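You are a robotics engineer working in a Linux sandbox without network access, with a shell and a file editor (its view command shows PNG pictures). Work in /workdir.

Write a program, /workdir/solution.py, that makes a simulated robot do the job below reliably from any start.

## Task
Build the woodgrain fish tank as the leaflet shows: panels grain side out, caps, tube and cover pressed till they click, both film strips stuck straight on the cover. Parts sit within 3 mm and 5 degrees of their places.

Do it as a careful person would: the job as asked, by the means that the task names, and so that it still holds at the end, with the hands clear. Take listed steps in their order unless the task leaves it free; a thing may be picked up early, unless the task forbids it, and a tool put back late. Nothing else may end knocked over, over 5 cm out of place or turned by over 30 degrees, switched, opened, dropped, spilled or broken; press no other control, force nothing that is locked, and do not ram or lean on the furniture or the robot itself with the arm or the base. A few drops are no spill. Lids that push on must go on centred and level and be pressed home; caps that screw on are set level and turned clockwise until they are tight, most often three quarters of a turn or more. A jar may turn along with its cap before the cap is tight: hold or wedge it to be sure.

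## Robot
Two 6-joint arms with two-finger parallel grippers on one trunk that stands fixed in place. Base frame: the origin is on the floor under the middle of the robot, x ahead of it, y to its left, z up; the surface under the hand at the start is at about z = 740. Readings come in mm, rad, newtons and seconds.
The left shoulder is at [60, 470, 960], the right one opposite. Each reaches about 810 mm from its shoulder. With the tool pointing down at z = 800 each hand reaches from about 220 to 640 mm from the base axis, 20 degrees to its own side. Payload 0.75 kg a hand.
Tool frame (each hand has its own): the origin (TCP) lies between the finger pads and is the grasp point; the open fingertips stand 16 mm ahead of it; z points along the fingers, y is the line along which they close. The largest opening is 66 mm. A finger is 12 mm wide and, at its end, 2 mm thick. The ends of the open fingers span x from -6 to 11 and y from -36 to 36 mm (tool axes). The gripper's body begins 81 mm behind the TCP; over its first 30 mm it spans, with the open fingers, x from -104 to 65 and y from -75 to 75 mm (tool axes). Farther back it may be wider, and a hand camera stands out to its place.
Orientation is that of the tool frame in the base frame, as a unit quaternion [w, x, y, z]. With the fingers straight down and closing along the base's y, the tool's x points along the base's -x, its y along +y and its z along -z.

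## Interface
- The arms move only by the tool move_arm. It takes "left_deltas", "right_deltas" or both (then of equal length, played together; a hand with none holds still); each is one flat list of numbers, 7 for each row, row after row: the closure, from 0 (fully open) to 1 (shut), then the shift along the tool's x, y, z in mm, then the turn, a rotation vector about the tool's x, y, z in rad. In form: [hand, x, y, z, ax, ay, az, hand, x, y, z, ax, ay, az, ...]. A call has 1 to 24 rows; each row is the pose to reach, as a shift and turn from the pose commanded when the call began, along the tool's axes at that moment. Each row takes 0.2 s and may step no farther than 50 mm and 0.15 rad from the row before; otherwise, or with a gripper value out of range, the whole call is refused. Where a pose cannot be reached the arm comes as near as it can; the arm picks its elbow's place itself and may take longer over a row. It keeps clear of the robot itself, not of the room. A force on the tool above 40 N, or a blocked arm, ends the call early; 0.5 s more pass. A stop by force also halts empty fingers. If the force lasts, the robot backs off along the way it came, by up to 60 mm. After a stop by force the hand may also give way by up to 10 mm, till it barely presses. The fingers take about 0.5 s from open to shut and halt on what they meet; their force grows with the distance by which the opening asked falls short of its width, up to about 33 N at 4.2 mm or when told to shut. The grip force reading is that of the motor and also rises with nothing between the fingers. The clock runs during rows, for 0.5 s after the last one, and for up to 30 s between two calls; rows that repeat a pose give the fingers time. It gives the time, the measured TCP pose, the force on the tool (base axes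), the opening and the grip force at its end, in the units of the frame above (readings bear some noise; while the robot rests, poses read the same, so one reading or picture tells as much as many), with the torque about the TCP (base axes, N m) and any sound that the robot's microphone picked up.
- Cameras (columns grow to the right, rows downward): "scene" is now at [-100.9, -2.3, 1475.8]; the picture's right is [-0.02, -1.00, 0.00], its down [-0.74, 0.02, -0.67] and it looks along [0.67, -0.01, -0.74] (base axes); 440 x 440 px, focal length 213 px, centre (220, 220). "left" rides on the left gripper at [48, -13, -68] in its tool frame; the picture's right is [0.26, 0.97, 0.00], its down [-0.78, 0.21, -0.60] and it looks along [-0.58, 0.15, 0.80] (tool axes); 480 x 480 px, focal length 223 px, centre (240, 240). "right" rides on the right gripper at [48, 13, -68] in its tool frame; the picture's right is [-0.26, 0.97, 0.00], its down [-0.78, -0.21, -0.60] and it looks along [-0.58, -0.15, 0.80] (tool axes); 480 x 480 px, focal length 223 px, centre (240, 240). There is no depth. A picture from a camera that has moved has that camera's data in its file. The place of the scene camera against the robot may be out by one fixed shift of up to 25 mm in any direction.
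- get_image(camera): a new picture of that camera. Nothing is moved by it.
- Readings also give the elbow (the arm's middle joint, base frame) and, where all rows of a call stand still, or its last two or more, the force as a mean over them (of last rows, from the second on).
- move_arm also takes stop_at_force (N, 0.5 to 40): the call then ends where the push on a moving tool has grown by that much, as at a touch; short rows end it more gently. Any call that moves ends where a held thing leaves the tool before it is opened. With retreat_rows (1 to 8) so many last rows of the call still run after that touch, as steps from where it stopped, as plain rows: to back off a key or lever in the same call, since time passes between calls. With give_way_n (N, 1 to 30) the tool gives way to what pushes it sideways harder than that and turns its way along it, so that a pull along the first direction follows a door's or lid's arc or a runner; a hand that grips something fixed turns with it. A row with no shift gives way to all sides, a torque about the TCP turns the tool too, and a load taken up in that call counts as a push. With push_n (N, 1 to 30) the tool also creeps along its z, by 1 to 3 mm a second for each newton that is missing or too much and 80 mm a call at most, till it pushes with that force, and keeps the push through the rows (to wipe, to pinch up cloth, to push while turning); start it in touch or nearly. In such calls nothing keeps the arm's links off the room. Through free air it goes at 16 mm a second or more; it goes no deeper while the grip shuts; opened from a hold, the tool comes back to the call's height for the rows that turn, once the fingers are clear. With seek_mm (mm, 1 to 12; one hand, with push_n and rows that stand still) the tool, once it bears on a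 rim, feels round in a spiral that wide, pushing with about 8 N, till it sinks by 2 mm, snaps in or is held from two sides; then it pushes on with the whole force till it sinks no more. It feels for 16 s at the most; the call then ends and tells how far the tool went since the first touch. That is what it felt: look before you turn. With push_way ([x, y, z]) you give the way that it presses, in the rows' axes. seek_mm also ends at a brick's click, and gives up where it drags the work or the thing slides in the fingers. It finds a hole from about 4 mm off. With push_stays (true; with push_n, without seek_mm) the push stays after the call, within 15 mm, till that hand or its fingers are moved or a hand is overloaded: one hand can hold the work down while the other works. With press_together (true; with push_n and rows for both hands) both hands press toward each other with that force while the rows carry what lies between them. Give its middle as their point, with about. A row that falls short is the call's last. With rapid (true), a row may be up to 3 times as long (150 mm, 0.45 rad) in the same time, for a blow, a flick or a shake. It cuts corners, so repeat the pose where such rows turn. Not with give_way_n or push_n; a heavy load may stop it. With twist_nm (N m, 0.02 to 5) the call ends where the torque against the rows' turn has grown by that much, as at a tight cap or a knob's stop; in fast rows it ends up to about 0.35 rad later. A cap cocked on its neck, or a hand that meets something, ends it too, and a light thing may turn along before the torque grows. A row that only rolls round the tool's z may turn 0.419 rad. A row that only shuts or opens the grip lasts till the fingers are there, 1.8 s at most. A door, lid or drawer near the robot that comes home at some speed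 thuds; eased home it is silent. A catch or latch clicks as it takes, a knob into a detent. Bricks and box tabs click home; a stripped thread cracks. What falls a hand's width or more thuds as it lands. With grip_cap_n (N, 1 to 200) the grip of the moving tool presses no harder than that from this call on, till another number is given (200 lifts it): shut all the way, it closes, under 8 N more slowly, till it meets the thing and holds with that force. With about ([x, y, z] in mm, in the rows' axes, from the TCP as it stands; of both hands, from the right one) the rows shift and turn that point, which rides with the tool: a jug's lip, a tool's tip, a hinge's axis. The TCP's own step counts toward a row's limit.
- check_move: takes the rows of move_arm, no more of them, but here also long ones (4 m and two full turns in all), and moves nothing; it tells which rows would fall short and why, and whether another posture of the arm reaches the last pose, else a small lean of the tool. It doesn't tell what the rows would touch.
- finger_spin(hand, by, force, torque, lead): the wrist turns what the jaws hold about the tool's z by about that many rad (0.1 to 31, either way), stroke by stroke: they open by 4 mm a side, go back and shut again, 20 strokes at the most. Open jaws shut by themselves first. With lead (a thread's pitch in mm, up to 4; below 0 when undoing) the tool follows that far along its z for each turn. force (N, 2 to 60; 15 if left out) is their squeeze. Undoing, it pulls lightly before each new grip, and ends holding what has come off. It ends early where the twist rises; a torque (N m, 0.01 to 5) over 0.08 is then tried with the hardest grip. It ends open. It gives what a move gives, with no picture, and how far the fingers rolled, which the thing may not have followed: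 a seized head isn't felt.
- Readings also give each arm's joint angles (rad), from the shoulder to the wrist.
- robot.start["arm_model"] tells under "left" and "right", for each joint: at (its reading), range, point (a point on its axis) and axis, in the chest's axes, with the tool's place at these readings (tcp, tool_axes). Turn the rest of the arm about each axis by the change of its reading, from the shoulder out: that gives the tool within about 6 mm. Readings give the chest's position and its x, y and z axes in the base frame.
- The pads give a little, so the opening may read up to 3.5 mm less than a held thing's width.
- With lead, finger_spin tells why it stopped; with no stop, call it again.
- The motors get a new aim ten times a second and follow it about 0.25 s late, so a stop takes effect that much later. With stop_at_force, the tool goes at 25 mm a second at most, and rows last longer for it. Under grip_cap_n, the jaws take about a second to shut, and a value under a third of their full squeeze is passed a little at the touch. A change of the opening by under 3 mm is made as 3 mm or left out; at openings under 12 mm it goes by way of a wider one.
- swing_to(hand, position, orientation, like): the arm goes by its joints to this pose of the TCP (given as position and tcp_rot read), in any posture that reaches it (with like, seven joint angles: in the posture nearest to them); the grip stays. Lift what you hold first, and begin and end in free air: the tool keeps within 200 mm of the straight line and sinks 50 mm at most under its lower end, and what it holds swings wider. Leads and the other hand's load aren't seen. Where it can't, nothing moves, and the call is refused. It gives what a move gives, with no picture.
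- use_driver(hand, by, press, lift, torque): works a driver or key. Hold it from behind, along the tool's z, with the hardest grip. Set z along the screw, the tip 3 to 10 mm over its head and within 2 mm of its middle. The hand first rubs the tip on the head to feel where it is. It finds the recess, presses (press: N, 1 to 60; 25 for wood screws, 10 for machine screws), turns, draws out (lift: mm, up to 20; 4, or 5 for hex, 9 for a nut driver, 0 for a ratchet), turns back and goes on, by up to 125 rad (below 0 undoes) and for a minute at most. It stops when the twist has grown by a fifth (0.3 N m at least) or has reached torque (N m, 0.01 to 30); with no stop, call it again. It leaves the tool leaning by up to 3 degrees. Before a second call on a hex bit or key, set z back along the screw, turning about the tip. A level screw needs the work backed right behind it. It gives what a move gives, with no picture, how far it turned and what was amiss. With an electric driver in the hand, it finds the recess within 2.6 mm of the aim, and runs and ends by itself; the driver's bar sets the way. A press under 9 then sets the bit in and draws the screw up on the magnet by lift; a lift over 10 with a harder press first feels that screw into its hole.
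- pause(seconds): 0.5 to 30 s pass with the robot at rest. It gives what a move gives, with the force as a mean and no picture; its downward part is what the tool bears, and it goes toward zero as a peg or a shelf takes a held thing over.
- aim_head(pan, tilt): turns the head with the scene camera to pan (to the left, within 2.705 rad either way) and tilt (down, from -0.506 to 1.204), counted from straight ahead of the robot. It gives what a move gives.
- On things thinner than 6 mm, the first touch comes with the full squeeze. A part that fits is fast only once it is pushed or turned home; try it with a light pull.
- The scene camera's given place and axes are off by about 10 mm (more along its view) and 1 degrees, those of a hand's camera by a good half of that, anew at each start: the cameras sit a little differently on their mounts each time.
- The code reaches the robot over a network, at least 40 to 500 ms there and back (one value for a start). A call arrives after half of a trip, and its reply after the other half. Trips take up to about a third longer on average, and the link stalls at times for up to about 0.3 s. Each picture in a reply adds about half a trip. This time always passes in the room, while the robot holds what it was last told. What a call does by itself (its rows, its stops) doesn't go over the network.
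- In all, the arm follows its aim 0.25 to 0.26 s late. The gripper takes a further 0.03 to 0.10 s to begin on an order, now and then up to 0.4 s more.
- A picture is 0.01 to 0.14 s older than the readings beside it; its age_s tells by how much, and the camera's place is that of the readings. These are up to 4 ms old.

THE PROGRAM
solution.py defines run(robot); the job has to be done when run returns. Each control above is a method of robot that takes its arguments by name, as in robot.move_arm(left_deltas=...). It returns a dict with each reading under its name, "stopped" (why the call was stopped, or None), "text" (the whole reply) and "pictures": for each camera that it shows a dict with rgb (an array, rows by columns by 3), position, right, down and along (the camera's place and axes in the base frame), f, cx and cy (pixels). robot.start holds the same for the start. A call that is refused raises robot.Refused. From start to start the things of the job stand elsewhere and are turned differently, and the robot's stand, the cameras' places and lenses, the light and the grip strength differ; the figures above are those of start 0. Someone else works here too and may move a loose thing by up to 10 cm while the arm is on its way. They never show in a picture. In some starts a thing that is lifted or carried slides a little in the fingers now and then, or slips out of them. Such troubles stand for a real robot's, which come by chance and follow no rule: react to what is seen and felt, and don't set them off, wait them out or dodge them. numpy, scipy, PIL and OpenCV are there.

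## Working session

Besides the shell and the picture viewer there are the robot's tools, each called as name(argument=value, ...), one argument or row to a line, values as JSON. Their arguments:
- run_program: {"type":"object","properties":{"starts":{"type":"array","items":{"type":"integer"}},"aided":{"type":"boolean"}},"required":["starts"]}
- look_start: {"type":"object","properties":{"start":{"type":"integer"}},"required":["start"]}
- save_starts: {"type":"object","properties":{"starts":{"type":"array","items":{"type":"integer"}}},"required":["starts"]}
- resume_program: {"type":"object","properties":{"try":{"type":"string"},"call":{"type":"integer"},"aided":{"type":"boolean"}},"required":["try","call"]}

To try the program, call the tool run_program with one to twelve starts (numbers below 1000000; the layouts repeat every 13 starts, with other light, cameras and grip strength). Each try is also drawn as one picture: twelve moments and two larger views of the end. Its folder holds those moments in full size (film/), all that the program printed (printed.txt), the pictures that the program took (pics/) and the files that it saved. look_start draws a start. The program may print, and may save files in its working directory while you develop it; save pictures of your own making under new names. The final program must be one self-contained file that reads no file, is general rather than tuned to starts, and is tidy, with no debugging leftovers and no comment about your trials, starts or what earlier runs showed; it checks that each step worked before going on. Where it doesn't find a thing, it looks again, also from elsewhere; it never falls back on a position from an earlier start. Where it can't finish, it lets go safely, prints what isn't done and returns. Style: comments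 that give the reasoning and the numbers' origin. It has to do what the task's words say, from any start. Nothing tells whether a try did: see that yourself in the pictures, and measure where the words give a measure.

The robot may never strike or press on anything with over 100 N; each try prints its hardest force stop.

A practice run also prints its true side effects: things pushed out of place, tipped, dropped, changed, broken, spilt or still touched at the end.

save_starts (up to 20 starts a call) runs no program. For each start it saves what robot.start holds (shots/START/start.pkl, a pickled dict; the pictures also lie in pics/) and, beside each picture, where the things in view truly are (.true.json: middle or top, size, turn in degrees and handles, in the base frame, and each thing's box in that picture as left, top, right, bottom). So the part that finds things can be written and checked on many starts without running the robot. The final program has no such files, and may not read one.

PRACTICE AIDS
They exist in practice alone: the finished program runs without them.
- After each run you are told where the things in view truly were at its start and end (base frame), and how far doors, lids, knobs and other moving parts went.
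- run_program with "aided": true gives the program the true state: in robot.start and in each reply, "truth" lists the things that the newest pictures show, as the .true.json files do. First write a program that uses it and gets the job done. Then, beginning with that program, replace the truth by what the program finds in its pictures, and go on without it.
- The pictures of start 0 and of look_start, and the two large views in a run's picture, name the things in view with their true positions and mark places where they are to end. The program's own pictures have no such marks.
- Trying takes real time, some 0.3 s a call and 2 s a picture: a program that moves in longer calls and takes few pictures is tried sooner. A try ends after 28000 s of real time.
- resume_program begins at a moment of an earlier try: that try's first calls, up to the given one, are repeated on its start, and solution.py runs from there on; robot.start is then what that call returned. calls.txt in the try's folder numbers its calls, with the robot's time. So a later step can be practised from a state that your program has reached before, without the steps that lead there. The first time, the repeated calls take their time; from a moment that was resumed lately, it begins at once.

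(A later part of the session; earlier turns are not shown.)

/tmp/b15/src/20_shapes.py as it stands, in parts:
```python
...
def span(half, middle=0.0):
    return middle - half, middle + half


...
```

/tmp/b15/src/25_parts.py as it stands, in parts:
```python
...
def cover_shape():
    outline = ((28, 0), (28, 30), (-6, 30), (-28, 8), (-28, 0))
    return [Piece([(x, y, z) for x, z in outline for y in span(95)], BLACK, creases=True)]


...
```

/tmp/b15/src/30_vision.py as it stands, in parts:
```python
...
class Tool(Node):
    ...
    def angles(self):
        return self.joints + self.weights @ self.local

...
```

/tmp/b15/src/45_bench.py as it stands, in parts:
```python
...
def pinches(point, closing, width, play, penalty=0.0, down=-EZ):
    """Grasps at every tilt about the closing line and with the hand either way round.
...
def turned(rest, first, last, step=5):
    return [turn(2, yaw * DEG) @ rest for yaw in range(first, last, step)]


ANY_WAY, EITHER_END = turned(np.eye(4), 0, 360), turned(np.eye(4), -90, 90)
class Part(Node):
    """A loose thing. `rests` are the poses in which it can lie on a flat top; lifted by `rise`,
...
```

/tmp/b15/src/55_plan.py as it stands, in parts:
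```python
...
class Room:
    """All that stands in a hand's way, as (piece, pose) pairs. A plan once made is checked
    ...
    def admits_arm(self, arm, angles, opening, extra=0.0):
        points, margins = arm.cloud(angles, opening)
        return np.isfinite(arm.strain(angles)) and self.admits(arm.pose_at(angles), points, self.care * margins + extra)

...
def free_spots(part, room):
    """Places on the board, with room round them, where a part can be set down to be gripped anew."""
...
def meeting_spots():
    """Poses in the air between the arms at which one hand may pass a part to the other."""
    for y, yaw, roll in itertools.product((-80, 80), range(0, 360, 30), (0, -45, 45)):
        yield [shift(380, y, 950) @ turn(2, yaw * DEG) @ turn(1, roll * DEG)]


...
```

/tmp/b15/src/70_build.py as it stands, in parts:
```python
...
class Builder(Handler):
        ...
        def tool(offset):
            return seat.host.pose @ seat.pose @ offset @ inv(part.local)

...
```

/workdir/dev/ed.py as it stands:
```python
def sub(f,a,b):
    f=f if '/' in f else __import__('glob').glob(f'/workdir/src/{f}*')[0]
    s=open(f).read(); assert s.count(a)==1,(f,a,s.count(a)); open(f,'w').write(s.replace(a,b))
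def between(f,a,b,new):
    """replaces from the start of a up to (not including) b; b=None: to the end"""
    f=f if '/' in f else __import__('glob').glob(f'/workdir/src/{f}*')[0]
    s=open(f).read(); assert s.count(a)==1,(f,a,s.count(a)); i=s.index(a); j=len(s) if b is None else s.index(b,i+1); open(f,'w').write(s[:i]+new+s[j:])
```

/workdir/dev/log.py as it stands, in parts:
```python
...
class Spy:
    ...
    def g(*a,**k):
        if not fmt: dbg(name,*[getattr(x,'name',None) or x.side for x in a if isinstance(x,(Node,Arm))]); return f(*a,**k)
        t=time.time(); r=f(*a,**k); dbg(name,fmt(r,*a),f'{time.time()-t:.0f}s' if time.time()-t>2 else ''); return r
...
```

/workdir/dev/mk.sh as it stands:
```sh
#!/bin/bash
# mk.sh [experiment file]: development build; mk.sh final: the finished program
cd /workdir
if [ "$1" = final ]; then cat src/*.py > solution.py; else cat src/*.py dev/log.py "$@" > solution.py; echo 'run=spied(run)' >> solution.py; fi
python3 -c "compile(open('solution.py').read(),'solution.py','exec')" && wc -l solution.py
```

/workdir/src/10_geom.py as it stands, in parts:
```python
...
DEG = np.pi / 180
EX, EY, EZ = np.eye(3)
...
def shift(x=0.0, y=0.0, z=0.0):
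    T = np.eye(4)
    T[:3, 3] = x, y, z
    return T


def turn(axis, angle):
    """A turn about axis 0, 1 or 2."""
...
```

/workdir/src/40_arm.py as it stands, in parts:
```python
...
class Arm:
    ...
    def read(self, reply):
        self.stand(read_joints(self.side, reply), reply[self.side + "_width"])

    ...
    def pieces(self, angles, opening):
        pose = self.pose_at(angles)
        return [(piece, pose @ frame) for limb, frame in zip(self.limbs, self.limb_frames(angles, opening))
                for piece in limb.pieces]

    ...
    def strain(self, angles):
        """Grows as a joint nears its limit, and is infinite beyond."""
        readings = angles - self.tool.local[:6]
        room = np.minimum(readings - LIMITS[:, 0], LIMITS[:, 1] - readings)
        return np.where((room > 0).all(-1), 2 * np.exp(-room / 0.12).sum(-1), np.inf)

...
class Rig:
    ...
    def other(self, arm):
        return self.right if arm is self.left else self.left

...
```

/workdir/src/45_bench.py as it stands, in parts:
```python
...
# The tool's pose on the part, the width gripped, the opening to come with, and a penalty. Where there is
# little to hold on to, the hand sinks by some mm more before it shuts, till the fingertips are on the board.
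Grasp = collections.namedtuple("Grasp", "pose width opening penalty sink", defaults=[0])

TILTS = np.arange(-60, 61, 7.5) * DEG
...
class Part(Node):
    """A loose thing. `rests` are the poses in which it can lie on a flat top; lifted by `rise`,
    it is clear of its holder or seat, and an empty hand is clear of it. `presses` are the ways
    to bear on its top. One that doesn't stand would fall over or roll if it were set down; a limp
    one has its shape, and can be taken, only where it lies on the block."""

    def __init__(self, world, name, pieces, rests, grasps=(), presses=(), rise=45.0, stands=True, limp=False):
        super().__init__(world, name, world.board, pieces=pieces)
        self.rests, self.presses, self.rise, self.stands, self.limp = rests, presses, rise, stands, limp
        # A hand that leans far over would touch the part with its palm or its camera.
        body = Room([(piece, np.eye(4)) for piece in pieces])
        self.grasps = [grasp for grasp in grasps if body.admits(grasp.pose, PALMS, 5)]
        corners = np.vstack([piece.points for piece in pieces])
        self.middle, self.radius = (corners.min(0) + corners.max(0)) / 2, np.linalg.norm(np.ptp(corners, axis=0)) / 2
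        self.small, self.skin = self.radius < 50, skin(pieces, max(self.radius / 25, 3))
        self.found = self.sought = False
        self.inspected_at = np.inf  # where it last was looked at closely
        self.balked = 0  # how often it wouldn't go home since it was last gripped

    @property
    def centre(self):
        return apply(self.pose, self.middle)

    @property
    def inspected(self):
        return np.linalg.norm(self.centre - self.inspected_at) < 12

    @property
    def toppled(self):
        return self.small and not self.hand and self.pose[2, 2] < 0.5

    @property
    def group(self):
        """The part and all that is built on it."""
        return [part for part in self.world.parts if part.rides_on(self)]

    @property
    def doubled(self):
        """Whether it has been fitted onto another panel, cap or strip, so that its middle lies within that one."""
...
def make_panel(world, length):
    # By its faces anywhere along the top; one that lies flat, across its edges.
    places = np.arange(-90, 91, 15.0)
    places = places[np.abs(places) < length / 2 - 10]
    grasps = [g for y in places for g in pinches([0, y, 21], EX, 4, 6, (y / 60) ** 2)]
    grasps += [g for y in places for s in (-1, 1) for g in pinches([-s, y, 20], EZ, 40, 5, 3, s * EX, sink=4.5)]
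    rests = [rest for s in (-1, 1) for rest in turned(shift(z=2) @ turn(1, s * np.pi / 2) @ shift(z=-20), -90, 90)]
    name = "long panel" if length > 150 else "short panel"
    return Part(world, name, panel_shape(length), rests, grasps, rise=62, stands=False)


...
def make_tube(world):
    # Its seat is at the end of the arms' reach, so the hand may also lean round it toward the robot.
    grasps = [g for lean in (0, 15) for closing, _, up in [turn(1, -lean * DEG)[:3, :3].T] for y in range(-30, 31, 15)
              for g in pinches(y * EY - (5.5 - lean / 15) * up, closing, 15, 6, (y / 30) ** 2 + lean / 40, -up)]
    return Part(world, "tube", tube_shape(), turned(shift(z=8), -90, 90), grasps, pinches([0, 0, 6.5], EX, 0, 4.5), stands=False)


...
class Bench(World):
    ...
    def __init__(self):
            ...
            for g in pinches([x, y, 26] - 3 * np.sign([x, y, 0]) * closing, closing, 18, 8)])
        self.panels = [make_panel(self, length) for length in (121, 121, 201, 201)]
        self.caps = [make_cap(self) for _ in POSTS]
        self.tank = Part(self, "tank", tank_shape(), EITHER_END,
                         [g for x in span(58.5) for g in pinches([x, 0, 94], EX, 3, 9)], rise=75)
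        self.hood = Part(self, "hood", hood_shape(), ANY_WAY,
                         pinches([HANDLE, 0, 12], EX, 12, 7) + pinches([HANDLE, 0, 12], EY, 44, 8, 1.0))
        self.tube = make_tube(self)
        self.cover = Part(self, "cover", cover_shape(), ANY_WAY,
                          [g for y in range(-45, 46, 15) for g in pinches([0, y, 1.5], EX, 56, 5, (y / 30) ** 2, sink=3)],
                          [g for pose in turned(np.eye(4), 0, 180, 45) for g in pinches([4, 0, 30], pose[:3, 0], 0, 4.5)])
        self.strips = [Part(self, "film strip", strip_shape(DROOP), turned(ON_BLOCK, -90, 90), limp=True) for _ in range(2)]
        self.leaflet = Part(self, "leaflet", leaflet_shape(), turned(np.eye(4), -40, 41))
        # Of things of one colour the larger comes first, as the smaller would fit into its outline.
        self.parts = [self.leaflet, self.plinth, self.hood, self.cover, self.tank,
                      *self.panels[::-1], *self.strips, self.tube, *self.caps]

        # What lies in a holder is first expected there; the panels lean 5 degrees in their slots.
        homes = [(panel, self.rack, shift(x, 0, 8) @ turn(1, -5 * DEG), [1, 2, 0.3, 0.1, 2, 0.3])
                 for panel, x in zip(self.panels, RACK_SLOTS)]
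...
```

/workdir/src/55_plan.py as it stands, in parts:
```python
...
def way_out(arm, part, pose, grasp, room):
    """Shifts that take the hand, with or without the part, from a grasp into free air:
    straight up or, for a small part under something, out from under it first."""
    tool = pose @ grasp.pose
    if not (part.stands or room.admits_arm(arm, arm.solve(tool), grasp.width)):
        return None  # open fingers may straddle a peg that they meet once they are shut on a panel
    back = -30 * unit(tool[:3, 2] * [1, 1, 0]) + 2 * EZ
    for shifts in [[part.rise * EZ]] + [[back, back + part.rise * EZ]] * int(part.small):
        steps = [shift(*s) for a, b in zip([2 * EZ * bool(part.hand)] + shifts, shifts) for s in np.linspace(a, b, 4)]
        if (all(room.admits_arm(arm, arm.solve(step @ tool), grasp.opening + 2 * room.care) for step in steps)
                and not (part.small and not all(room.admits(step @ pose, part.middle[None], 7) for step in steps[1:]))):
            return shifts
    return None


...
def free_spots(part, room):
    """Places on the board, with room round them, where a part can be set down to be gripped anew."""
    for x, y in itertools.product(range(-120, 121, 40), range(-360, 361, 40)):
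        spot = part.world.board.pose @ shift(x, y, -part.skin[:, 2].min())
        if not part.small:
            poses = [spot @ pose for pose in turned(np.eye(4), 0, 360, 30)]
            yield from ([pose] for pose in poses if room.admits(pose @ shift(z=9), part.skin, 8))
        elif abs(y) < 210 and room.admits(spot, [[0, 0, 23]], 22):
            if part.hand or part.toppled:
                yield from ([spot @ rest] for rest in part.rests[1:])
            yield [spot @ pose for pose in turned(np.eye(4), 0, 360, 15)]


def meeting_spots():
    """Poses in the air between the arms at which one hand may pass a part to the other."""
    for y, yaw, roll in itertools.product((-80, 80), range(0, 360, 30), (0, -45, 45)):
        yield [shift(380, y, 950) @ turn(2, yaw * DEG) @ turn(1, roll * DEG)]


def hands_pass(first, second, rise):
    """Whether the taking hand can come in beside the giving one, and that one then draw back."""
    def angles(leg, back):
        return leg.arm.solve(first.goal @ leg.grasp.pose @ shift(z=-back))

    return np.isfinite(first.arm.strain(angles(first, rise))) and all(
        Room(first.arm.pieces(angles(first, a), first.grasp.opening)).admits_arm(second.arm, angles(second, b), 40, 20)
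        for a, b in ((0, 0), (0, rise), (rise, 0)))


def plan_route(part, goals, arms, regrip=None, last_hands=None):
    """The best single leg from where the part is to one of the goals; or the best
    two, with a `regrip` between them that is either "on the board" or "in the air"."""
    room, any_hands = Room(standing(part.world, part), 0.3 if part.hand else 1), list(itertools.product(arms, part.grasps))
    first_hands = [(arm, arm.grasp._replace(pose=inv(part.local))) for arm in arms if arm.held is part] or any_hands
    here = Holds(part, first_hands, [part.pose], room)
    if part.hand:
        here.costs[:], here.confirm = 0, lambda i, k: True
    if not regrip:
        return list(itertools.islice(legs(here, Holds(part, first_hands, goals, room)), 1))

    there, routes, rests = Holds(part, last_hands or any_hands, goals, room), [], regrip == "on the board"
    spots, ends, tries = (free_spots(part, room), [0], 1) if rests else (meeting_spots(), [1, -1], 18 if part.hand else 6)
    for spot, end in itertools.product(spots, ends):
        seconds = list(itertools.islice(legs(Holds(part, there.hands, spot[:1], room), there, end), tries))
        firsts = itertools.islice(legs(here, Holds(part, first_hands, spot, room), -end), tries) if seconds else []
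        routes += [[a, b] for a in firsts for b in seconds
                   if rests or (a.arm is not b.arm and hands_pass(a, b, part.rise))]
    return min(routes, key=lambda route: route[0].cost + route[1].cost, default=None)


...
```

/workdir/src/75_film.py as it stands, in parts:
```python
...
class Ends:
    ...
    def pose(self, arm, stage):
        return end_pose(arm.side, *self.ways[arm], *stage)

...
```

```bash
cd /workdir; ls runs | tail -24; ls runs/051_start213; tail -30 runs/051_start213/printed.txt; cat dev/log.py; cat /tmp/g.py
```

```text
049_start197
049_start198
049_start199
049_start201
049_start202
049_start203
050_start204
050_start205
050_start206
050_start207
050_start208
050_start209
050_start210
050_start211
051_start212
051_start213
051_start214
051_start215
051_start216
051_start217
051_start218
051_start219
051_start220
051_start221
calls.txt
film
film.png
pics
printed.txt
solution.py
Gave up: no hand can take it there. Not done: the cover, laying the film strip on the top, pressing the film strip on the top, laying the film strip on the slope, pressing the film strip on the slope.
# ---- development only ----
import pickle, time, traceback, sys
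np.set_printoptions(precision=1, suppress=True, linewidth=200)
LOG=[]; OUT=open('dbg.txt','w')
MUTE=[]
def dbg(*a): MUTE or print(f'[{len(LOG)}]',*a,file=OUT,flush=True)
def s6(T): return untwist(T)*[1,1,1,1/DEG,1/DEG,1/DEG]
import tempfile
def stow(rgb):
    m=np.memmap(tempfile.TemporaryFile(dir='.'),np.uint8,'w+',shape=rgb.shape); m[:]=rgb; m.flush(); return np.asarray(m)
class Spy:
    def __init__(s,r): s.r=r; s.start=r.start; s.Refused=r.Refused; s.truth=r.start.get('truth'); s.t=0
    def __getattr__(s,n):
        def f(**kw):
            t=time.time(); rep=getattr(s.r,n)(**kw); s.t+=time.time()-t
            if rep.get('truth'): s.truth=rep['truth']
            LOG.append(dict(name=n,kw=kw,rep=dict(rep)))
            if rep.get('pictures'): LOG[-1]['rep']['pictures']={k:dict(p,rgb=stow(p['rgb'])) for k,p in rep['pictures'].items()}
            extra=[l for l in rep['text'].split('\n') if l and not l.startswith(('clock','left_','right_','chest','head pan','left joints','right joints','stops so far','stopped'))]
            if n!='get_image' and (extra or rep.get('stopped')): dbg('  >>',rep.get('stopped'),'|',' / '.join(extra)[:300])
            return rep
        return f
_rd=Arm.read
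def rd(a,rep): _rd(a,rep); a.force=np.array(rep[a.side+'_force'])
Arm.read=rd
def note(**kw): LOG[-1].update(kw)
def snapshot(w): return [(w.nodes.index(n.parent) if n.parent else None,n.local.copy(),getattr(n,'joints',None),n.found) for n in w.nodes]
_fit=World.fit
def fit(w,view,bodies,*a,**k):
    e=view.entry if view.hands is None else None
    if e is not None and 'before' not in e: e['before']=(w.cov.astype(np.float32),snapshot(w))
    s=_fit(w,view,bodies,*a,**k)
    if e is not None: e['after']=snapshot(w)
    return s
World.fit=fit
_vi=View.__init__
def vi(v,*a): _vi(v,*a); v.entry=LOG[-1] if LOG and LOG[-1]['name']=='get_image' else None
View.__init__=vi
_look=Scout.look
def look(s,camera,*a,**k):
    v=_look(s,camera,*a,**k); v.entry['after']=snapshot(s.bench); sh,n=tally(v.supports.values())
    dbg(f'  look {camera.name[0]} {sh:.2f}/{n:.0f}',*[f"{b.name}{'*' if b.hand else ''}{'' if b.found else '(LOST)'} {x[0]:.2f}/{x[1]:.0f}" for b,x in v.supports.items() if (x[1]>7 and x[0]<.7) or not b.found or (b.hand and b.name!='finger')])
    return v
Scout.look=look
def traced(cls,name,fmt=None):
    f=getattr(cls,name) if cls else globals()[name]
    def g(*a,**k):
        if not fmt: dbg(name,*[getattr(x,'name',None) or x.side for x in a if isinstance(x,(Node,Arm))]); return f(*a,**k)
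        t=time.time(); r=f(*a,**k); dbg(name,fmt(r,*a),f'{time.time()-t:.0f}s' if time.time()-t>2 else ''); return r
    setattr(cls,name,g) if cls else globals().__setitem__(name,g)
traced(None,'find',lambda r,p,s:f'{p.name} {p.found} {s6(p.local).round()}')
traced(None,'plan_route',lambda r,p,*a:p.name+' '+' + '.join(f'{l.arm.side} {l.cost:.1f} at {l.grasp.pose[:3,3].round()} dir {l.grasp.pose[:3,2]} to {l.goal[:3,3].round()}' for l in r or []))
for _n in ('search','pick','slide','hand_over','set_down','insert','press_home','put_aside','inspect'): traced(Builder,_n)
traced(None,'height',lambda r,p,s:f'{r:.1f} at {s6(inv(s.host.pose@s.pose)@p.pose)} +-{uncertainty(p,s.host,p.world.cov):.1f}')
traced(Builder,'push',lambda r,s,a,f,*m:f'{f} tip {apply(a.tool.pose,TIP)} force {a.force}')
traced(Finisher,'see_strip',lambda r,h,s,*a:f'{r} {min((s6(inv(p)@s.local) for p in FILM_PLACES.values()),key=np.linalg.norm)}')
traced(Ends,'__init__',lambda r,e,*a:list(e.ways.values()))
traced(Ends,'move',lambda r,e,f,s,*a:f'{s[-1]} {s6(inv(f[-1])@e.between())} {e.rig.left.force} {e.rig.right.force} {[(*map(int,t["centre"]),t["tilt"]) for t in e.rig.robot.truth or [] if "strip" in t["name"]]}')
traced(Finisher,'dab'); traced(Finisher,'take_back')
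_ins=Builder.insert
def ins(s,a,seat): p=a.held; _ins(s,a,seat); dbg('SEATED',s6(inv(seat.host.pose@seat.pose)@p.pose))
Builder.insert=ins
_cm=Rig.command
def cm(s,tracks,**k): r=_cm(s,tracks,**k); note(aims={a.side:(a.aim,a.tool.joints) for a in tracks}); return r
Rig.command=cm
traced(Builder,'clasp',lambda r,s,a,p,g:f'{r} width {a.width} off {s6(p.local@g.pose)}')
_bs=Builder.best_station
def bs(s,e):
    MUTE.append(1)
    try: return _bs(s,e)
    finally: MUTE.pop()
Builder.best_station=bs
traced(Builder,'best_station',lambda r,s,e:f'{s6(inv(s.bench.board.pose)@s.bench.plinth.pose)[[0,1,5]]} -> {None if r is None else s6(inv(s.bench.board.pose)@r)[[0,1,5]]}')
traced(Builder,'shift_plinth',lambda r,s,e:f'{s6(inv(s.bench.board.pose)@s.bench.plinth.pose)[[0,1,5]]}')
_tr=Trouble.__init__
def tr(s,*a): _tr(s,*a); dbg('TROUBLE',*a)
Trouble.__init__=tr
def checkpoint(h,**more):
    w=h.bench; ix=lambda n: None if n is None else w.nodes.index(n)
    pickle.dump(dict(start=h.first,cov=w.cov,snap=snapshot(w),seated=[p.seated for p in w.parts],more=more,
        arms=[(a.aim,a.opening,ix(a.held),a.grasp and tuple(a.grasp),a.friction.state,a.friction.cov) for a in h.rig.arms]),open(f'ck{len(LOG)}.pkl','wb')); dbg('checkpoint')
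def builder(robot,cls=None):
    """a new one, or after resume_program the one of the checkpoint named in dev/resume.txt"""
    cls=cls or Builder
    if robot.start['clock']==0: h=cls(robot); h.first=dict(robot.start); h.more={}; return h
    import glob
    now=robot.start
    Cs={f:pickle.load(open('/workdir/runs/'+f,'rb')) for f in open('/workdir/dev/resume.txt').read().split()[::-1]}
    f=min(Cs,key=lambda f:max(np.abs(q-read_joints(s,now)).max() for s,q in zip(SIDE,[x[2] for x in Cs[f]['snap'] if x[2] is not None]))); C=Cs[f]
    robot.start=C['start']; h=cls(robot); h.first=C['start']; w=h.bench; w.cov=C['cov']; h.more=C['more']
    LOG.extend(dict(name='old',rep={}) for _ in range(int(f.split('ck')[-1][:-4])))
    for n,(par,loc,q,found) in zip(w.nodes,C['snap']):
        n.parent=None if par is None else w.nodes[par]; n.local=loc; n.found=found
        if q is not None: n.joints=q; n.weights=n.basis(q)
    for p,s in zip(w.parts,C['seated']): p.seated=s
    for a,(a.aim,a.opening,held,g,a.friction.state,a.friction.cov) in zip(h.rig.arms,C['arms']): a.held=None if held is None else w.nodes[held]; a.grasp=g and Grasp(*g)
    h.rig.take(now); return h
def spied(f):
    def run(robot):
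        r=Spy(robot); t=time.time()
        try: f(r)
        except Exception: print(traceback.format_exc()[-120:]); dbg(traceback.format_exc())
        finally:
            pickle.dump(dict(start=dict(r.start),log=LOG),open('log.pkl','wb'))
            print('calls',len(LOG),'pics',sum(l['name']=='get_image' for l in LOG),'real',round(time.time()-t),'in calls',round(r.t),'MB',__import__('resource').getrusage(0).ru_maxrss//1024)
    return run
import pickle,sys
D=pickle.load(open('/workdir/runs/%s/log.pkl'%sys.argv[1],'rb'))
a,b=int(sys.argv[2]),int(sys.argv[3])
for i,l in enumerate(D['log'][a-1:b],a):
    r=l['rep']
    if l['name']=='get_image': continue
    print(i,l['name'],r.get('clock'),'L',r['left_width'],r['left_gripper_force'],r['left_force'],'R',r['right_width'],r['right_gripper_force'],r['right_force'],r.get('stopped'))
```

```bash
cd /workdir; sed -n 60,248p src/50_find.py
```

```text
                self.add(body)

    def add(self, body):
        self.draw([(piece, inv(self.view.camera.pose) @ body.pose) for piece in body.pieces])

    def draw(self, placed):
        """Band by band, as all rays against all faces of a round piece would take over 200 MB."""
        for grid, depths, colours in zip(*(np.array_split(a, 10) for a in (self.grid, self.depth, self.colour))):
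            depth, colour = (a.reshape(depths.shape) for a in cast(self.view, placed, grid.reshape(-1, 2)))
            nearer = depth < depths
            depths[nearer], colours[nearer] = depth[nearer], colour[nearer]

    def votes(self, colours):
        """Per pixel: 1 for one of these colours that no known thing accounts for, -0.5 for any other."""
        match = np.max([likeness(self.tones, colour, GLARE) for colour in colours], 0)
        known = np.maximum(likeness(self.tones, self.colour, GLARE), likeness(self.tones, COLOUR["table"], GLARE))
        return np.where(match > 0.08, match > 2 * known, -0.5)

    def gather(self, votes, points, radius):
        """The votes for points (in the board's frame) on a thing of that radius. Hidden points
        get none, and a thing that would be under 24 pixels across gets fewer."""
        points = apply(inv(self.eye), points)
        pixels, depth = self.view.pixels(points), np.maximum(points[..., 2], 1)
        u, v = np.moveaxis(np.clip(np.rint(pixels / self.STEP), 0, len(votes) - 1).astype(int), -1, 0)
        weight = np.minimum(radius * self.view.f / depth / 12, 1) ** 3
        return votes[v, u] * weight * (self.view.inside(pixels) & (self.depth[v, u] > depth - 6))


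def settle(part, pose):
    """A large thing that reaches over the board's edge tips till it lies as low as it can."""
    if part.small or part.limp:
        return pose
    x, y, z = apply(pose, part.skin).T
    levers = np.stack([np.ones_like(x), y - pose[1, 3], pose[0, 3] - x], 1)
    rise, about_x, about_y = linprog([1, 0, 0], -levers, z - ground(x, y), bounds=[span(-TABLE), span(0.15), span(0.15)]).x
    return shift(*pose[:3, 3]) @ twist([0, 0, rise, about_x, about_y, 0]) @ shift(*-pose[:3, 3]) @ pose


class Poll:
    """The votes of all sights on where a part's surface is. Clutter of its colour, like the leaflet's
    foot, was already there when all parts were accounted for; the sights of that time vote against it."""

    def __init__(self, part, sights):
        shown = {body: [piece for piece in body.pieces if not piece.glass] for body in part.group}
        colours = {colour for pieces in shown.values() for piece in pieces for colour in piece.colours.flat}
        colours -= {COLOUR["unknown"], COLOUR["chrome"]}
        earlier = [] if part.small else part.world.complete_sights
        self.part, self.votes = part, {sight: sight.votes(colours) for sight in sights}
        self.clutter = {sight: np.maximum(sight.votes(colours), 0) * len(sights) / len(earlier) for sight in earlier}
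        self.points = np.vstack([apply(inv(part.pose) @ body.pose, skin(pieces, max(part.radius / 12, 3)))
                                 for body, pieces in shown.items()])
        if part.small:  # its outline is blurred into what lies round it, so only its core counts
            self.points = part.middle + 0.65 * (self.points - part.middle)

    def count(self, ballots, places):
        return sum(sight.gather(votes, places, self.part.radius) for sight, votes in ballots.items())

    def at(self, places):
        return self.count(self.votes, places) - self.count(self.clutter, places)

    def finds_clutter(self, pose):
        now, before = (np.mean(self.count(ballots, apply(pose, self.points))) for ballots in (self.votes, self.clutter))
        return before > 0.4 * max(now, 1)


def likely_poses(poll, last=None):
    """The poses at rest in which the part's surface gathers most votes: for each of the best few places,
    a list of the ways in which it may lie there. It seldom gets over 10 cm from where it last was."""
    part, points = poll.part, poll.points
    cell = float(np.clip(part.radius / 30, 3, 10))
    x, y = np.meshgrid(np.arange(-190, 430, cell), np.arange(-600, 520, cell), indexing="ij")
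    floor = part.world.floor(x, y) if part.small else ground(x, y)

    @functools.lru_cache(None)
    def layer(level):
        return poll.at(np.stack([x, y, floor + level * cell], -1)).astype(np.float32)

    rim = int(1.5 * part.radius / cell) + 2
    totals = np.zeros((len(part.rests), *np.add(x.shape, 2 * rim)), np.float32)
    for rest, total in zip(part.rests, totals):
        for i, j, level in np.rint(apply(rest, points) / cell).astype(int):
            total[rim - i:rim - i + x.shape[0], rim - j:rim - j + x.shape[1]] += layer(level)
    totals = totals[:, rim:-rim, rim:-rim] / len(points)
    best = totals.max(0) - (0 if last is None else np.maximum(np.hypot(x - last[0], y - last[1]) / 100 - 1, 0) / 2)
    for _ in range(4):
        near = np.hypot(x - x.flat[best.argmax()], y - y.flat[best.argmax()]) < 10 + part.radius / 2
        places, scores = np.stack([x[near], y[near], floor[near]], 1), totals[:, near]
        poses = []
        for k in np.argsort(-scores.max(1)):
            pose = shift(*places[scores[k].argmax()]) @ part.rests[k]
            if scores[k].max() > scores.max() - 0.6 and all(np.trace(pose[:3, :3].T @ other[:3, :3]) < 2.6 for other in poses):
                poses.append(pose)
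        yield [settle(part, pose) for pose in poses[:9]]
        best[near] = -np.inf


def tumbled_poses(poll, pose):
    """The likeliest poses near this one for a long part that has fallen on or against something. For each
    way in which it may have rolled, a cloud of guesses is drawn ever tighter round those with most votes."""
    part, options = poll.part, []
    place = shift(*apply(pose, part.middle)) @ turn(2, np.arctan2(-pose[0, 1], pose[1, 1]))
    for end, roll in itertools.product((0, 180), range(0, 360, 15)):
        rolled = turn(2, end * DEG) @ turn(1, roll * DEG) @ shift(*-part.middle)
        points, best = apply(rolled, poll.points[::2]), np.array([[0, 0, 8, 0, 0, 0]] * 10)
        for reach in np.geomspace(15, 1.5, 6):
            jitter = part.world.random.normal(size=(150, 6)) * reach * [1, 1, 0.7, 0.5 * DEG, 0, 0.5 * DEG]
            guesses = np.vstack([best, np.tile(best, (15, 1)) + jitter])
            scores = poll.at(np.array([apply(place @ twist(guess), points) for guess in guesses])).mean(1)
            best = guesses[np.argsort(-scores)[:10]]
        options.append((scores.max(), place @ twist(best.mean(0)) @ rolled))
    return [pose for _, pose in sorted(options, key=lambda option: -option[0])[:12]]


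def fallen_pose(part):
    """Where the part would be if it had dropped straight down from where it last was, as back into its holder."""
    if part.limp:
        return flattened(inv(part.world.board.pose) @ part.pose) @ ON_BLOCK
    room, pose = Room(standing(part.world, part)), part.pose
    fall = next((z for z in range(0, 400, 2) if not room.admits(shift(z=-z) @ pose, part.skin, -1.5)), 2) - 2
    return inv(part.world.board.pose) @ shift(z=-fall) @ pose


def tally(supports):
    """The share of found edge points among several supports, and their number."""
    shares, counts = np.array([(0, 0), *supports], float).T
    return shares @ counts / max(counts.sum(), 1), counts.sum()


def try_poses(poll, poses):
    """Fits the part's edges from each pose. If the sights bear the best one out, gives the
    evidence for it, the share of its edges that they show, and the filter's state with it."""
    part, results = poll.part, []
    bench, group, saved = part.world, part.group, part.world.save()
    part.mark(True)
    sigmas = [3, 3, 0.7, 0.5, 0.5, 20] if part.small else [5, 5, 0.5, 0.2, 0.2, 4] if part.limp else [5, 5, 3, 2.5, 2.5, 4]
    for pose in poses:
        bench.restore(saved)
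        part.put(bench.board, pose, sigmas, inv(pose) @ shift(*apply(pose, part.middle)))
        views = sorted((sight.view for sight in poll.votes), key=lambda view: -len(bench.marks(view, group).owner))
        for view in views[:4]:
            bench.fit(view, group)
        # Only edges that fit to half a pixel tell similar poses apart; in doubt, a thing rather stands than lies.
        (close, _), (share, count) = (tally(support for view in views[:4] for support in bench.support(view, group, within).values())
                                      for within in (0.55, 1.2))
        results.append((close + 0.05 * pose[2, 2], share, count, bench.save(), views[4:]))
    close, share, count, fitted, unused = max(results, key=lambda result: result[0])
    bench.restore(fitted)
    # The leaflet's pictures can pass for a part, but nothing lies under it.
    leaflet = Room([(piece, shift(z=-20) @ bench.leaflet.pose) for piece in bench.leaflet.pieces])
    result = None
    possible = leaflet.admits(part.pose, part.skin, -5) and not part.doubled
    if share > 0.72 and count > 12 and possible and not poll.finds_clutter(part.local):
        for view in unused:
            bench.fit(view, group)
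        result = (close - 0.5) * np.sqrt(count), share, bench.save()
    bench.restore(saved)
    part.mark(False)
    return result


def candidates(poll):
    """Lists of poses to try: under where the part last was, wherever its colour shows, and tumbled about there."""
    part = poll.part
    known = not np.allclose(part.local, np.eye(4))
    firsts = [fallen_pose(part)] if known and not part.small else []
    yield from ([pose] for pose in firsts)
    for poses in likely_poses(poll, apply(inv(part.world.board.pose), part.centre) if known else None):
        firsts.append(poses[0])
        yield poses
    yield from (tumbled_poses(poll, pose) for pose in firsts[:3] if known and not (part.small or part.limp))


def find(part, sights):
    """Takes the pose with most evidence, or the first that leaves no doubt."""
    bench, poll, results = part.world, Poll(part, sights), []
    if part is bench.leaflet:
        # It only has to be kept clear of; its colour places it well enough for that.
        part.put(bench.board, next(likely_poses(poll))[0], np.zeros(6))
        results.append((1, 1, bench.save()))
    else:
        for result in filter(None, (try_poses(poll, poses) for poses in candidates(poll))):
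            results.append(result)
            if result[1] > 0.9:
                break
    part.mark(bool(results))
    if results:
        bench.restore(max(results, key=lambda result: result[0])[2])
        for sight, body in itertools.product(sights, part.group):
            sight.add(body)
```

View /workdir/runs/051_start213/film.png

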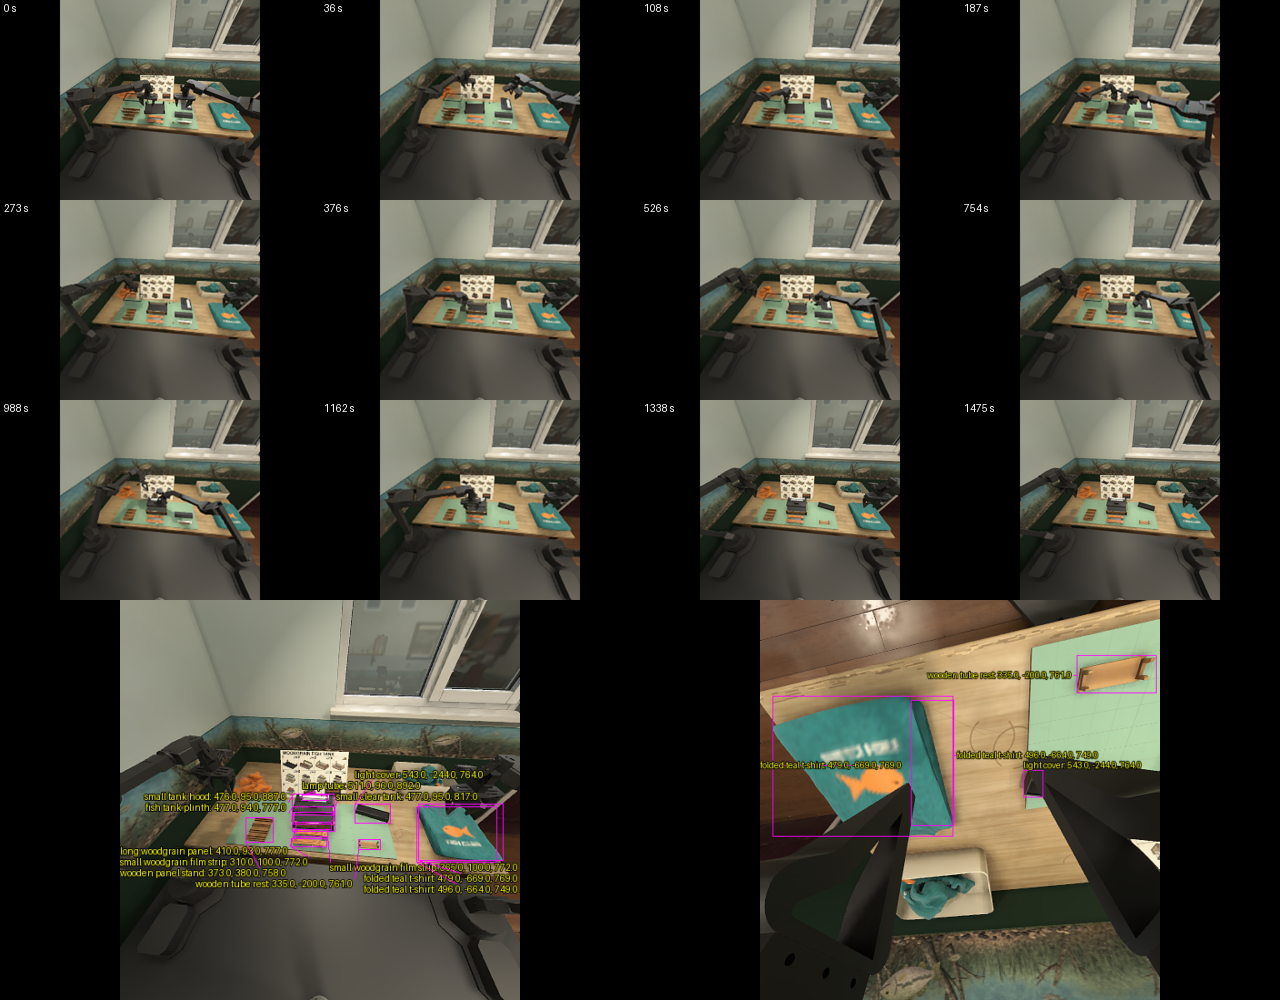

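```bash
cd /workdir; cat > /tmp/e1.py <<'EOF'
exec(open('/workdir/dev/ed.py').read())
sub('45','''till the fingertips are on the board.
Grasp = collections.namedtuple("Grasp", "pose width opening penalty sink", defaults=[0])''',
'''till the fingertips are on the board.
# Into a grasp with a finger `inside` a hollow part, the hand goes along its fingers, not straight down.
Grasp = collections.namedtuple("Grasp", "pose width opening penalty sink inside", defaults=[0, False])''')
sub('45','''    to bear on its top. One that doesn't stand would fall over or roll if it were set down; a limp
    one has its shape, and can be taken, only where it lies on the block."""

    def __init__(self, world, name, pieces, rests, grasps=(), presses=(), rise=45.0, stands=True, limp=False):''',
'''    to bear on its top. One that isn't steady would fall over or roll if it were set down; a limp
    one has its shape, and can be taken, only where it lies on the block."""

    def __init__(self, world, name, pieces, rests, grasps=(), presses=(), rise=45.0, steady=True, limp=False):''')
sub('45','self.rests, self.presses, self.rise, self.stands, self.limp = rests, presses, rise, stands, limp',
         'self.rests, self.presses, self.rise, self.steady, self.limp = rests, presses, rise, steady, limp')
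sub('45','''    @property
    def group(self):''','''    @property
    def capsized(self):
        """Whether it is the cover and has rolled over, or is held from its open side."""
        return self is self.world.cover and (self.local[2, 2] > 0 if self.hand else self.pose[2, 2] < 0.8)

    @property
    def stands(self):
        """Whether it can be set down upright to be gripped anew."""
        return self.steady and not self.capsized

    @property
    def group(self):''')
sub('45','rise=62, stands=False)','rise=62, steady=False)')
sub('45','pinches([0, 0, 6.5], EX, 0, 4.5), stands=False)','''pinches([0, 0, 6.5], EX, 0, 4.5), steady=False)


UPSIDE_DOWN = shift(z=30) @ turn(1, np.pi)  # the cover on its flat top


def make_cover(world):
    grasps = [g for y in range(-45, 46, 15) for g in pinches([0, y, 1.5], EX, 56, 5, (y / 30) ** 2, sink=3)]
    # One that has rolled over is taken by an end wall, 18 mm deep from its open side.
    grasps += [g._replace(pose=g.pose @ shift(z=18), inside=True)
               for y in span(93.5) for g in pinches([2, y, 0], EY, 3, 8, 2, EZ) if g.pose[2, 2] > 0.7]
    presses = [g for pose in turned(np.eye(4), 0, 180, 45) for g in pinches([4, 0, 30], pose[:3, 0], 0, 4.5)]
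    return Part(world, "cover", cover_shape(), ANY_WAY, grasps, presses)''')
between('45','        self.cover = Part(','        self.strips =','        self.cover = make_cover(self)\n')
sub('55','''    for shifts in [[part.rise * EZ]] + [[back, back + part.rise * EZ]] * int(part.small):''',
'''    up = part.rise * (-tool[:3, 2] if grasp.inside else EZ)
    for shifts in [[up]] + [[back, back + up]] * int(part.small):''')
sub('55','''            poses = [spot @ pose for pose in turned(np.eye(4), 0, 360, 30)]''',
'''            poses = [spot @ pose for pose in turned(UPSIDE_DOWN if part.capsized else np.eye(4), 0, 360, 30)]''')
between('55','def meeting_spots():','def hands_pass','''def meeting_spots(sideways=False):
    """Poses in the air between the arms at which one hand may pass a part to the other. To hold it
    from above and below, the hands have to come at it `sideways`, which they can only do higher up."""
    z, rolls = (1030, (-110, -90, -70, 70, 90, 110)) if sideways else (950, (0, -45, 45))
    for y, yaw, roll in itertools.product((-80, 80), range(0, 360, 30), rolls):
        yield [shift(380, y, z) @ turn(2, yaw * DEG) @ turn(1, roll * DEG)]


''')
sub('55','''    return np.isfinite(first.arm.strain(angles(first, rise))) and all(
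        Room(first.arm.pieces(angles(first, a), first.grasp.opening)).admits_arm(second.arm, angles(second, b), 40, 20)''',
'''    opening = max(second.grasp.opening, 40)
    return np.isfinite(first.arm.strain(angles(first, rise))) and all(
        Room(first.arm.pieces(angles(first, a), first.grasp.opening)).admits_arm(second.arm, angles(second, b), opening, 20)''')
sub('55','''    spots, ends, tries = (free_spots(part, room), [0], 1) if rests else (meeting_spots(), [1, -1], 18 if part.hand else 6)
''','''    spots = free_spots(part, room) if rests else meeting_spots(part.capsized)
    ends, tries = ([0], 1) if rests else ([1, -1], 18 if part.hand else 6)
''')
EOF
python3 /tmp/e1.py && dev/mk.sh final && grep -n "stands" src/*.py dev/*.py exp/*.py | cut -c1-170; cat dev/fake.py | head -50; ls runs/050_start2*/ck*.pkl | head -60 | tr '\n' ' '
```

```text
2711 solution.py
src/25_parts.py:2:# left when it stands as in the leaflet. Outer sizes are the kit's and the task's;
src/45_bench.py:74:    def stands(self):
src/45_bench.py:101:        """It may have slid by about so much: between the pads, or on what it stands on."""
src/45_bench.py:159:    """The green board and all that stands on or round it."""
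src/50_find.py:201:        # Only edges that fit to half a pixel tell similar poses apart; in doubt, a thing rather stands than lies.
src/55_plan.py:6:    """All that stands in a hand's way, as (piece, pose) pairs. A plan once made is checked
src/55_plan.py:131:    if not (part.stands or room.admits_arm(arm, arm.solve(tool), grasp.width)):
src/55_plan.py:157:        """Looks into the room round a hold. Tells whether its cost stands."""
src/55_plan.py:161:            opening = grasp.opening if part.stands else grasp.width
src/55_plan.py:173:    """How far out toward the part's +y end the palm stands."""
src/60_skills.py:93:            elif not part.stands:
src/65_handle.py:89:        doubt = 3 if part.stands else 7
src/70_build.py:141:        for regrip in (None, "on the board" if all(part.stands for part in parts) else "in the air"):
src/70_build.py:154:        # A part that is in a hand or on the seat goes before its likes, and a cap that stands before one that lies.
src/70_build.py:182:        elif part.stands:
src/70_build.py:244:        """Circles ever wider round the aim under a light push, till a part that stands on its seat's rim drops
dev/parts_D.py:2:# left when it stands as in the leaflet. Outer sizes are the parts' own; details
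exec(open('/workdir/dev/replay.py').read())
RUNS={s:f'010_start{s if s!=2 else 15}/../010_start{s if s!=2 else 15}' for s in range(13) if s!=10}
def truths():
    if os.path.exists('/workdir/dev/truths.pkl'): return pickle.load(open('/workdir/dev/truths.pkl','rb'))
    import json
    R={s:alltruth(pickle.load(open(f'/workdir/runs/010_start{s if s!=2 else 15}/log.pkl','rb'))) for s in range(13) if s!=10}
    T={}
    for k in (10,23):
        for f in glob.glob(f'/workdir/shots/{k}/pics/000_*.true.json'):
            for t in json.load(open(f))['things']: T[(t['name'],round(t['centre'][0]/8),round(t['centre'][1]/8)) if 'cap' in t['name'] else t['name']]=t
    R[10]=list(T.values()); pickle.dump(R,open('/workdir/dev/truths.pkl','wb')); return R
def staged(s):
    TT=truths()[s]; b,rig,head=make(pickle.load(open('/workdir/shots/0/start.pkl','rb')))
    tu=[t for t in TT if t['name']=='lamp tube'][0]; TB=truepose(tu); TB[2,3]=749; TB=TB@shift(110,300); caps=iter(b.caps); b.board.put(None,TB,np.ones(6))
    b.leaflet.put(b.board,shift(310,40,-9),np.zeros(6)); b.leaflet.found=True
    for t in TT:
        n=t['name'].split()[-1]
        if n in('plinth','tank','hood','cover','cap','leaflet'):
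            p=next(caps,None) if n=='cap' else getattr(b,n); P=inv(TB)@truepose(t)
            if n in('plinth','tank') and P[0,0]<0: P=P@turn(2,np.pi)
            if n=='hood': P=settle(p,P)
            if n=='cap' and t['tilt']: P=P@shift(z=2)@p.rests[1]
            p.put(b.board,P,np.ones(6)*.5); p.found=True
    for a in rig.arms: a.stand(PARK,66.)
    return b,rig,head
def why(b,part,arm,pose,n=4):
    H=Holds(part,[(arm,g) for g in part.grasps],[pose],None); c=H.costs[0]; out=[f'{np.isfinite(c).sum()} in reach']
    for k in np.argsort(c)[:min(n,np.isfinite(c).sum())]:
        g=part.grasps[k]; q=arm.solve(pose@g.pose); P,M=arm.cloud(q,g.opening+2); hit=[]
        for nd in b.solids():
            if not nd.hand and nd is not part:
                R=Room([(pc,nd.pose) for pc in nd.pieces])
                if not R.admits(pose@g.pose,P,M): hit.append((nd.name,next(p.round().astype(int).tolist() for p,m in zip(P,M) if not R.admits(pose@g.pose,[p],m))))
        out.append(f'{c[k]:.1f} tilt {np.arccos(-(pose@g.pose)[2,2])/DEG:.0f} q {q.round(1)} {hit}')
    print(part.name,arm.side,pose[:3,3].round(),*out,sep='\n  ')
runs/050_start204/ck136.pkl runs/050_start204/ck165.pkl runs/050_start204/ck198.pkl runs/050_start204/ck228.pkl runs/050_start204/ck270.pkl runs/050_start204/ck29.pkl runs/050_start204/ck304.pkl runs/050_start204/ck330.pkl runs/050_start204/ck365.pkl runs/050_start204/ck395.pkl runs/050_start204/ck42.pkl runs/050_start204/ck431.pkl runs/050_start204/ck471.pkl runs/050_start204/ck502.pkl runs/050_start204/ck543.pkl runs/050_start204/ck573.pkl runs/050_start204/ck68.pkl runs/050_start204/ck93.pkl runs/050_start205/ck106.pkl runs/050_start205/ck146.pkl runs/050_start205/ck174.pkl runs/050_start205/ck208.pkl runs/050_start205/ck244.pkl runs/050_start205/ck29.pkl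 runs/050_start205/ck290.pkl runs/050_start205/ck323.pkl runs/050_start205/ck349.pkl runs/050_start205/ck385.pkl runs/050_start205/ck415.pkl runs/050_start205/ck446.pkl runs/050_start205/ck489.pkl runs/050_start205/ck520.pkl runs/050_start205/ck56.pkl runs/050_start205/ck563.pkl runs/050_start205/ck595.pkl runs/050_start205/ck82.pkl runs/050_start206/ck104.pkl runs/050_start206/ck145.pkl runs/050_start206/ck173.pkl runs/050_start206/ck205.pkl runs/050_start206/ck235.pkl runs/050_start206/ck275.pkl runs/050_start206/ck29.pkl runs/050_start206/ck310.pkl runs/050_start206/ck352.pkl runs/050_start206/ck402.pkl runs/050_start206/ck41.pkl runs/050_start206/ck434.pkl runs/050_start206/ck471.pkl runs/050_start206/ck512.pkl runs/050_start206/ck543.pkl runs/050_start206/ck585.pkl runs/050_start206/ck615.pkl runs/050_start206/ck616.pkl runs/050_start206/ck67.pkl runs/050_start207/ck104.pkl runs/050_start207/ck146.pkl runs/050_start207/ck174.pkl runs/050_start207/ck203.pkl runs/050_start207/ck230.pkl 
```

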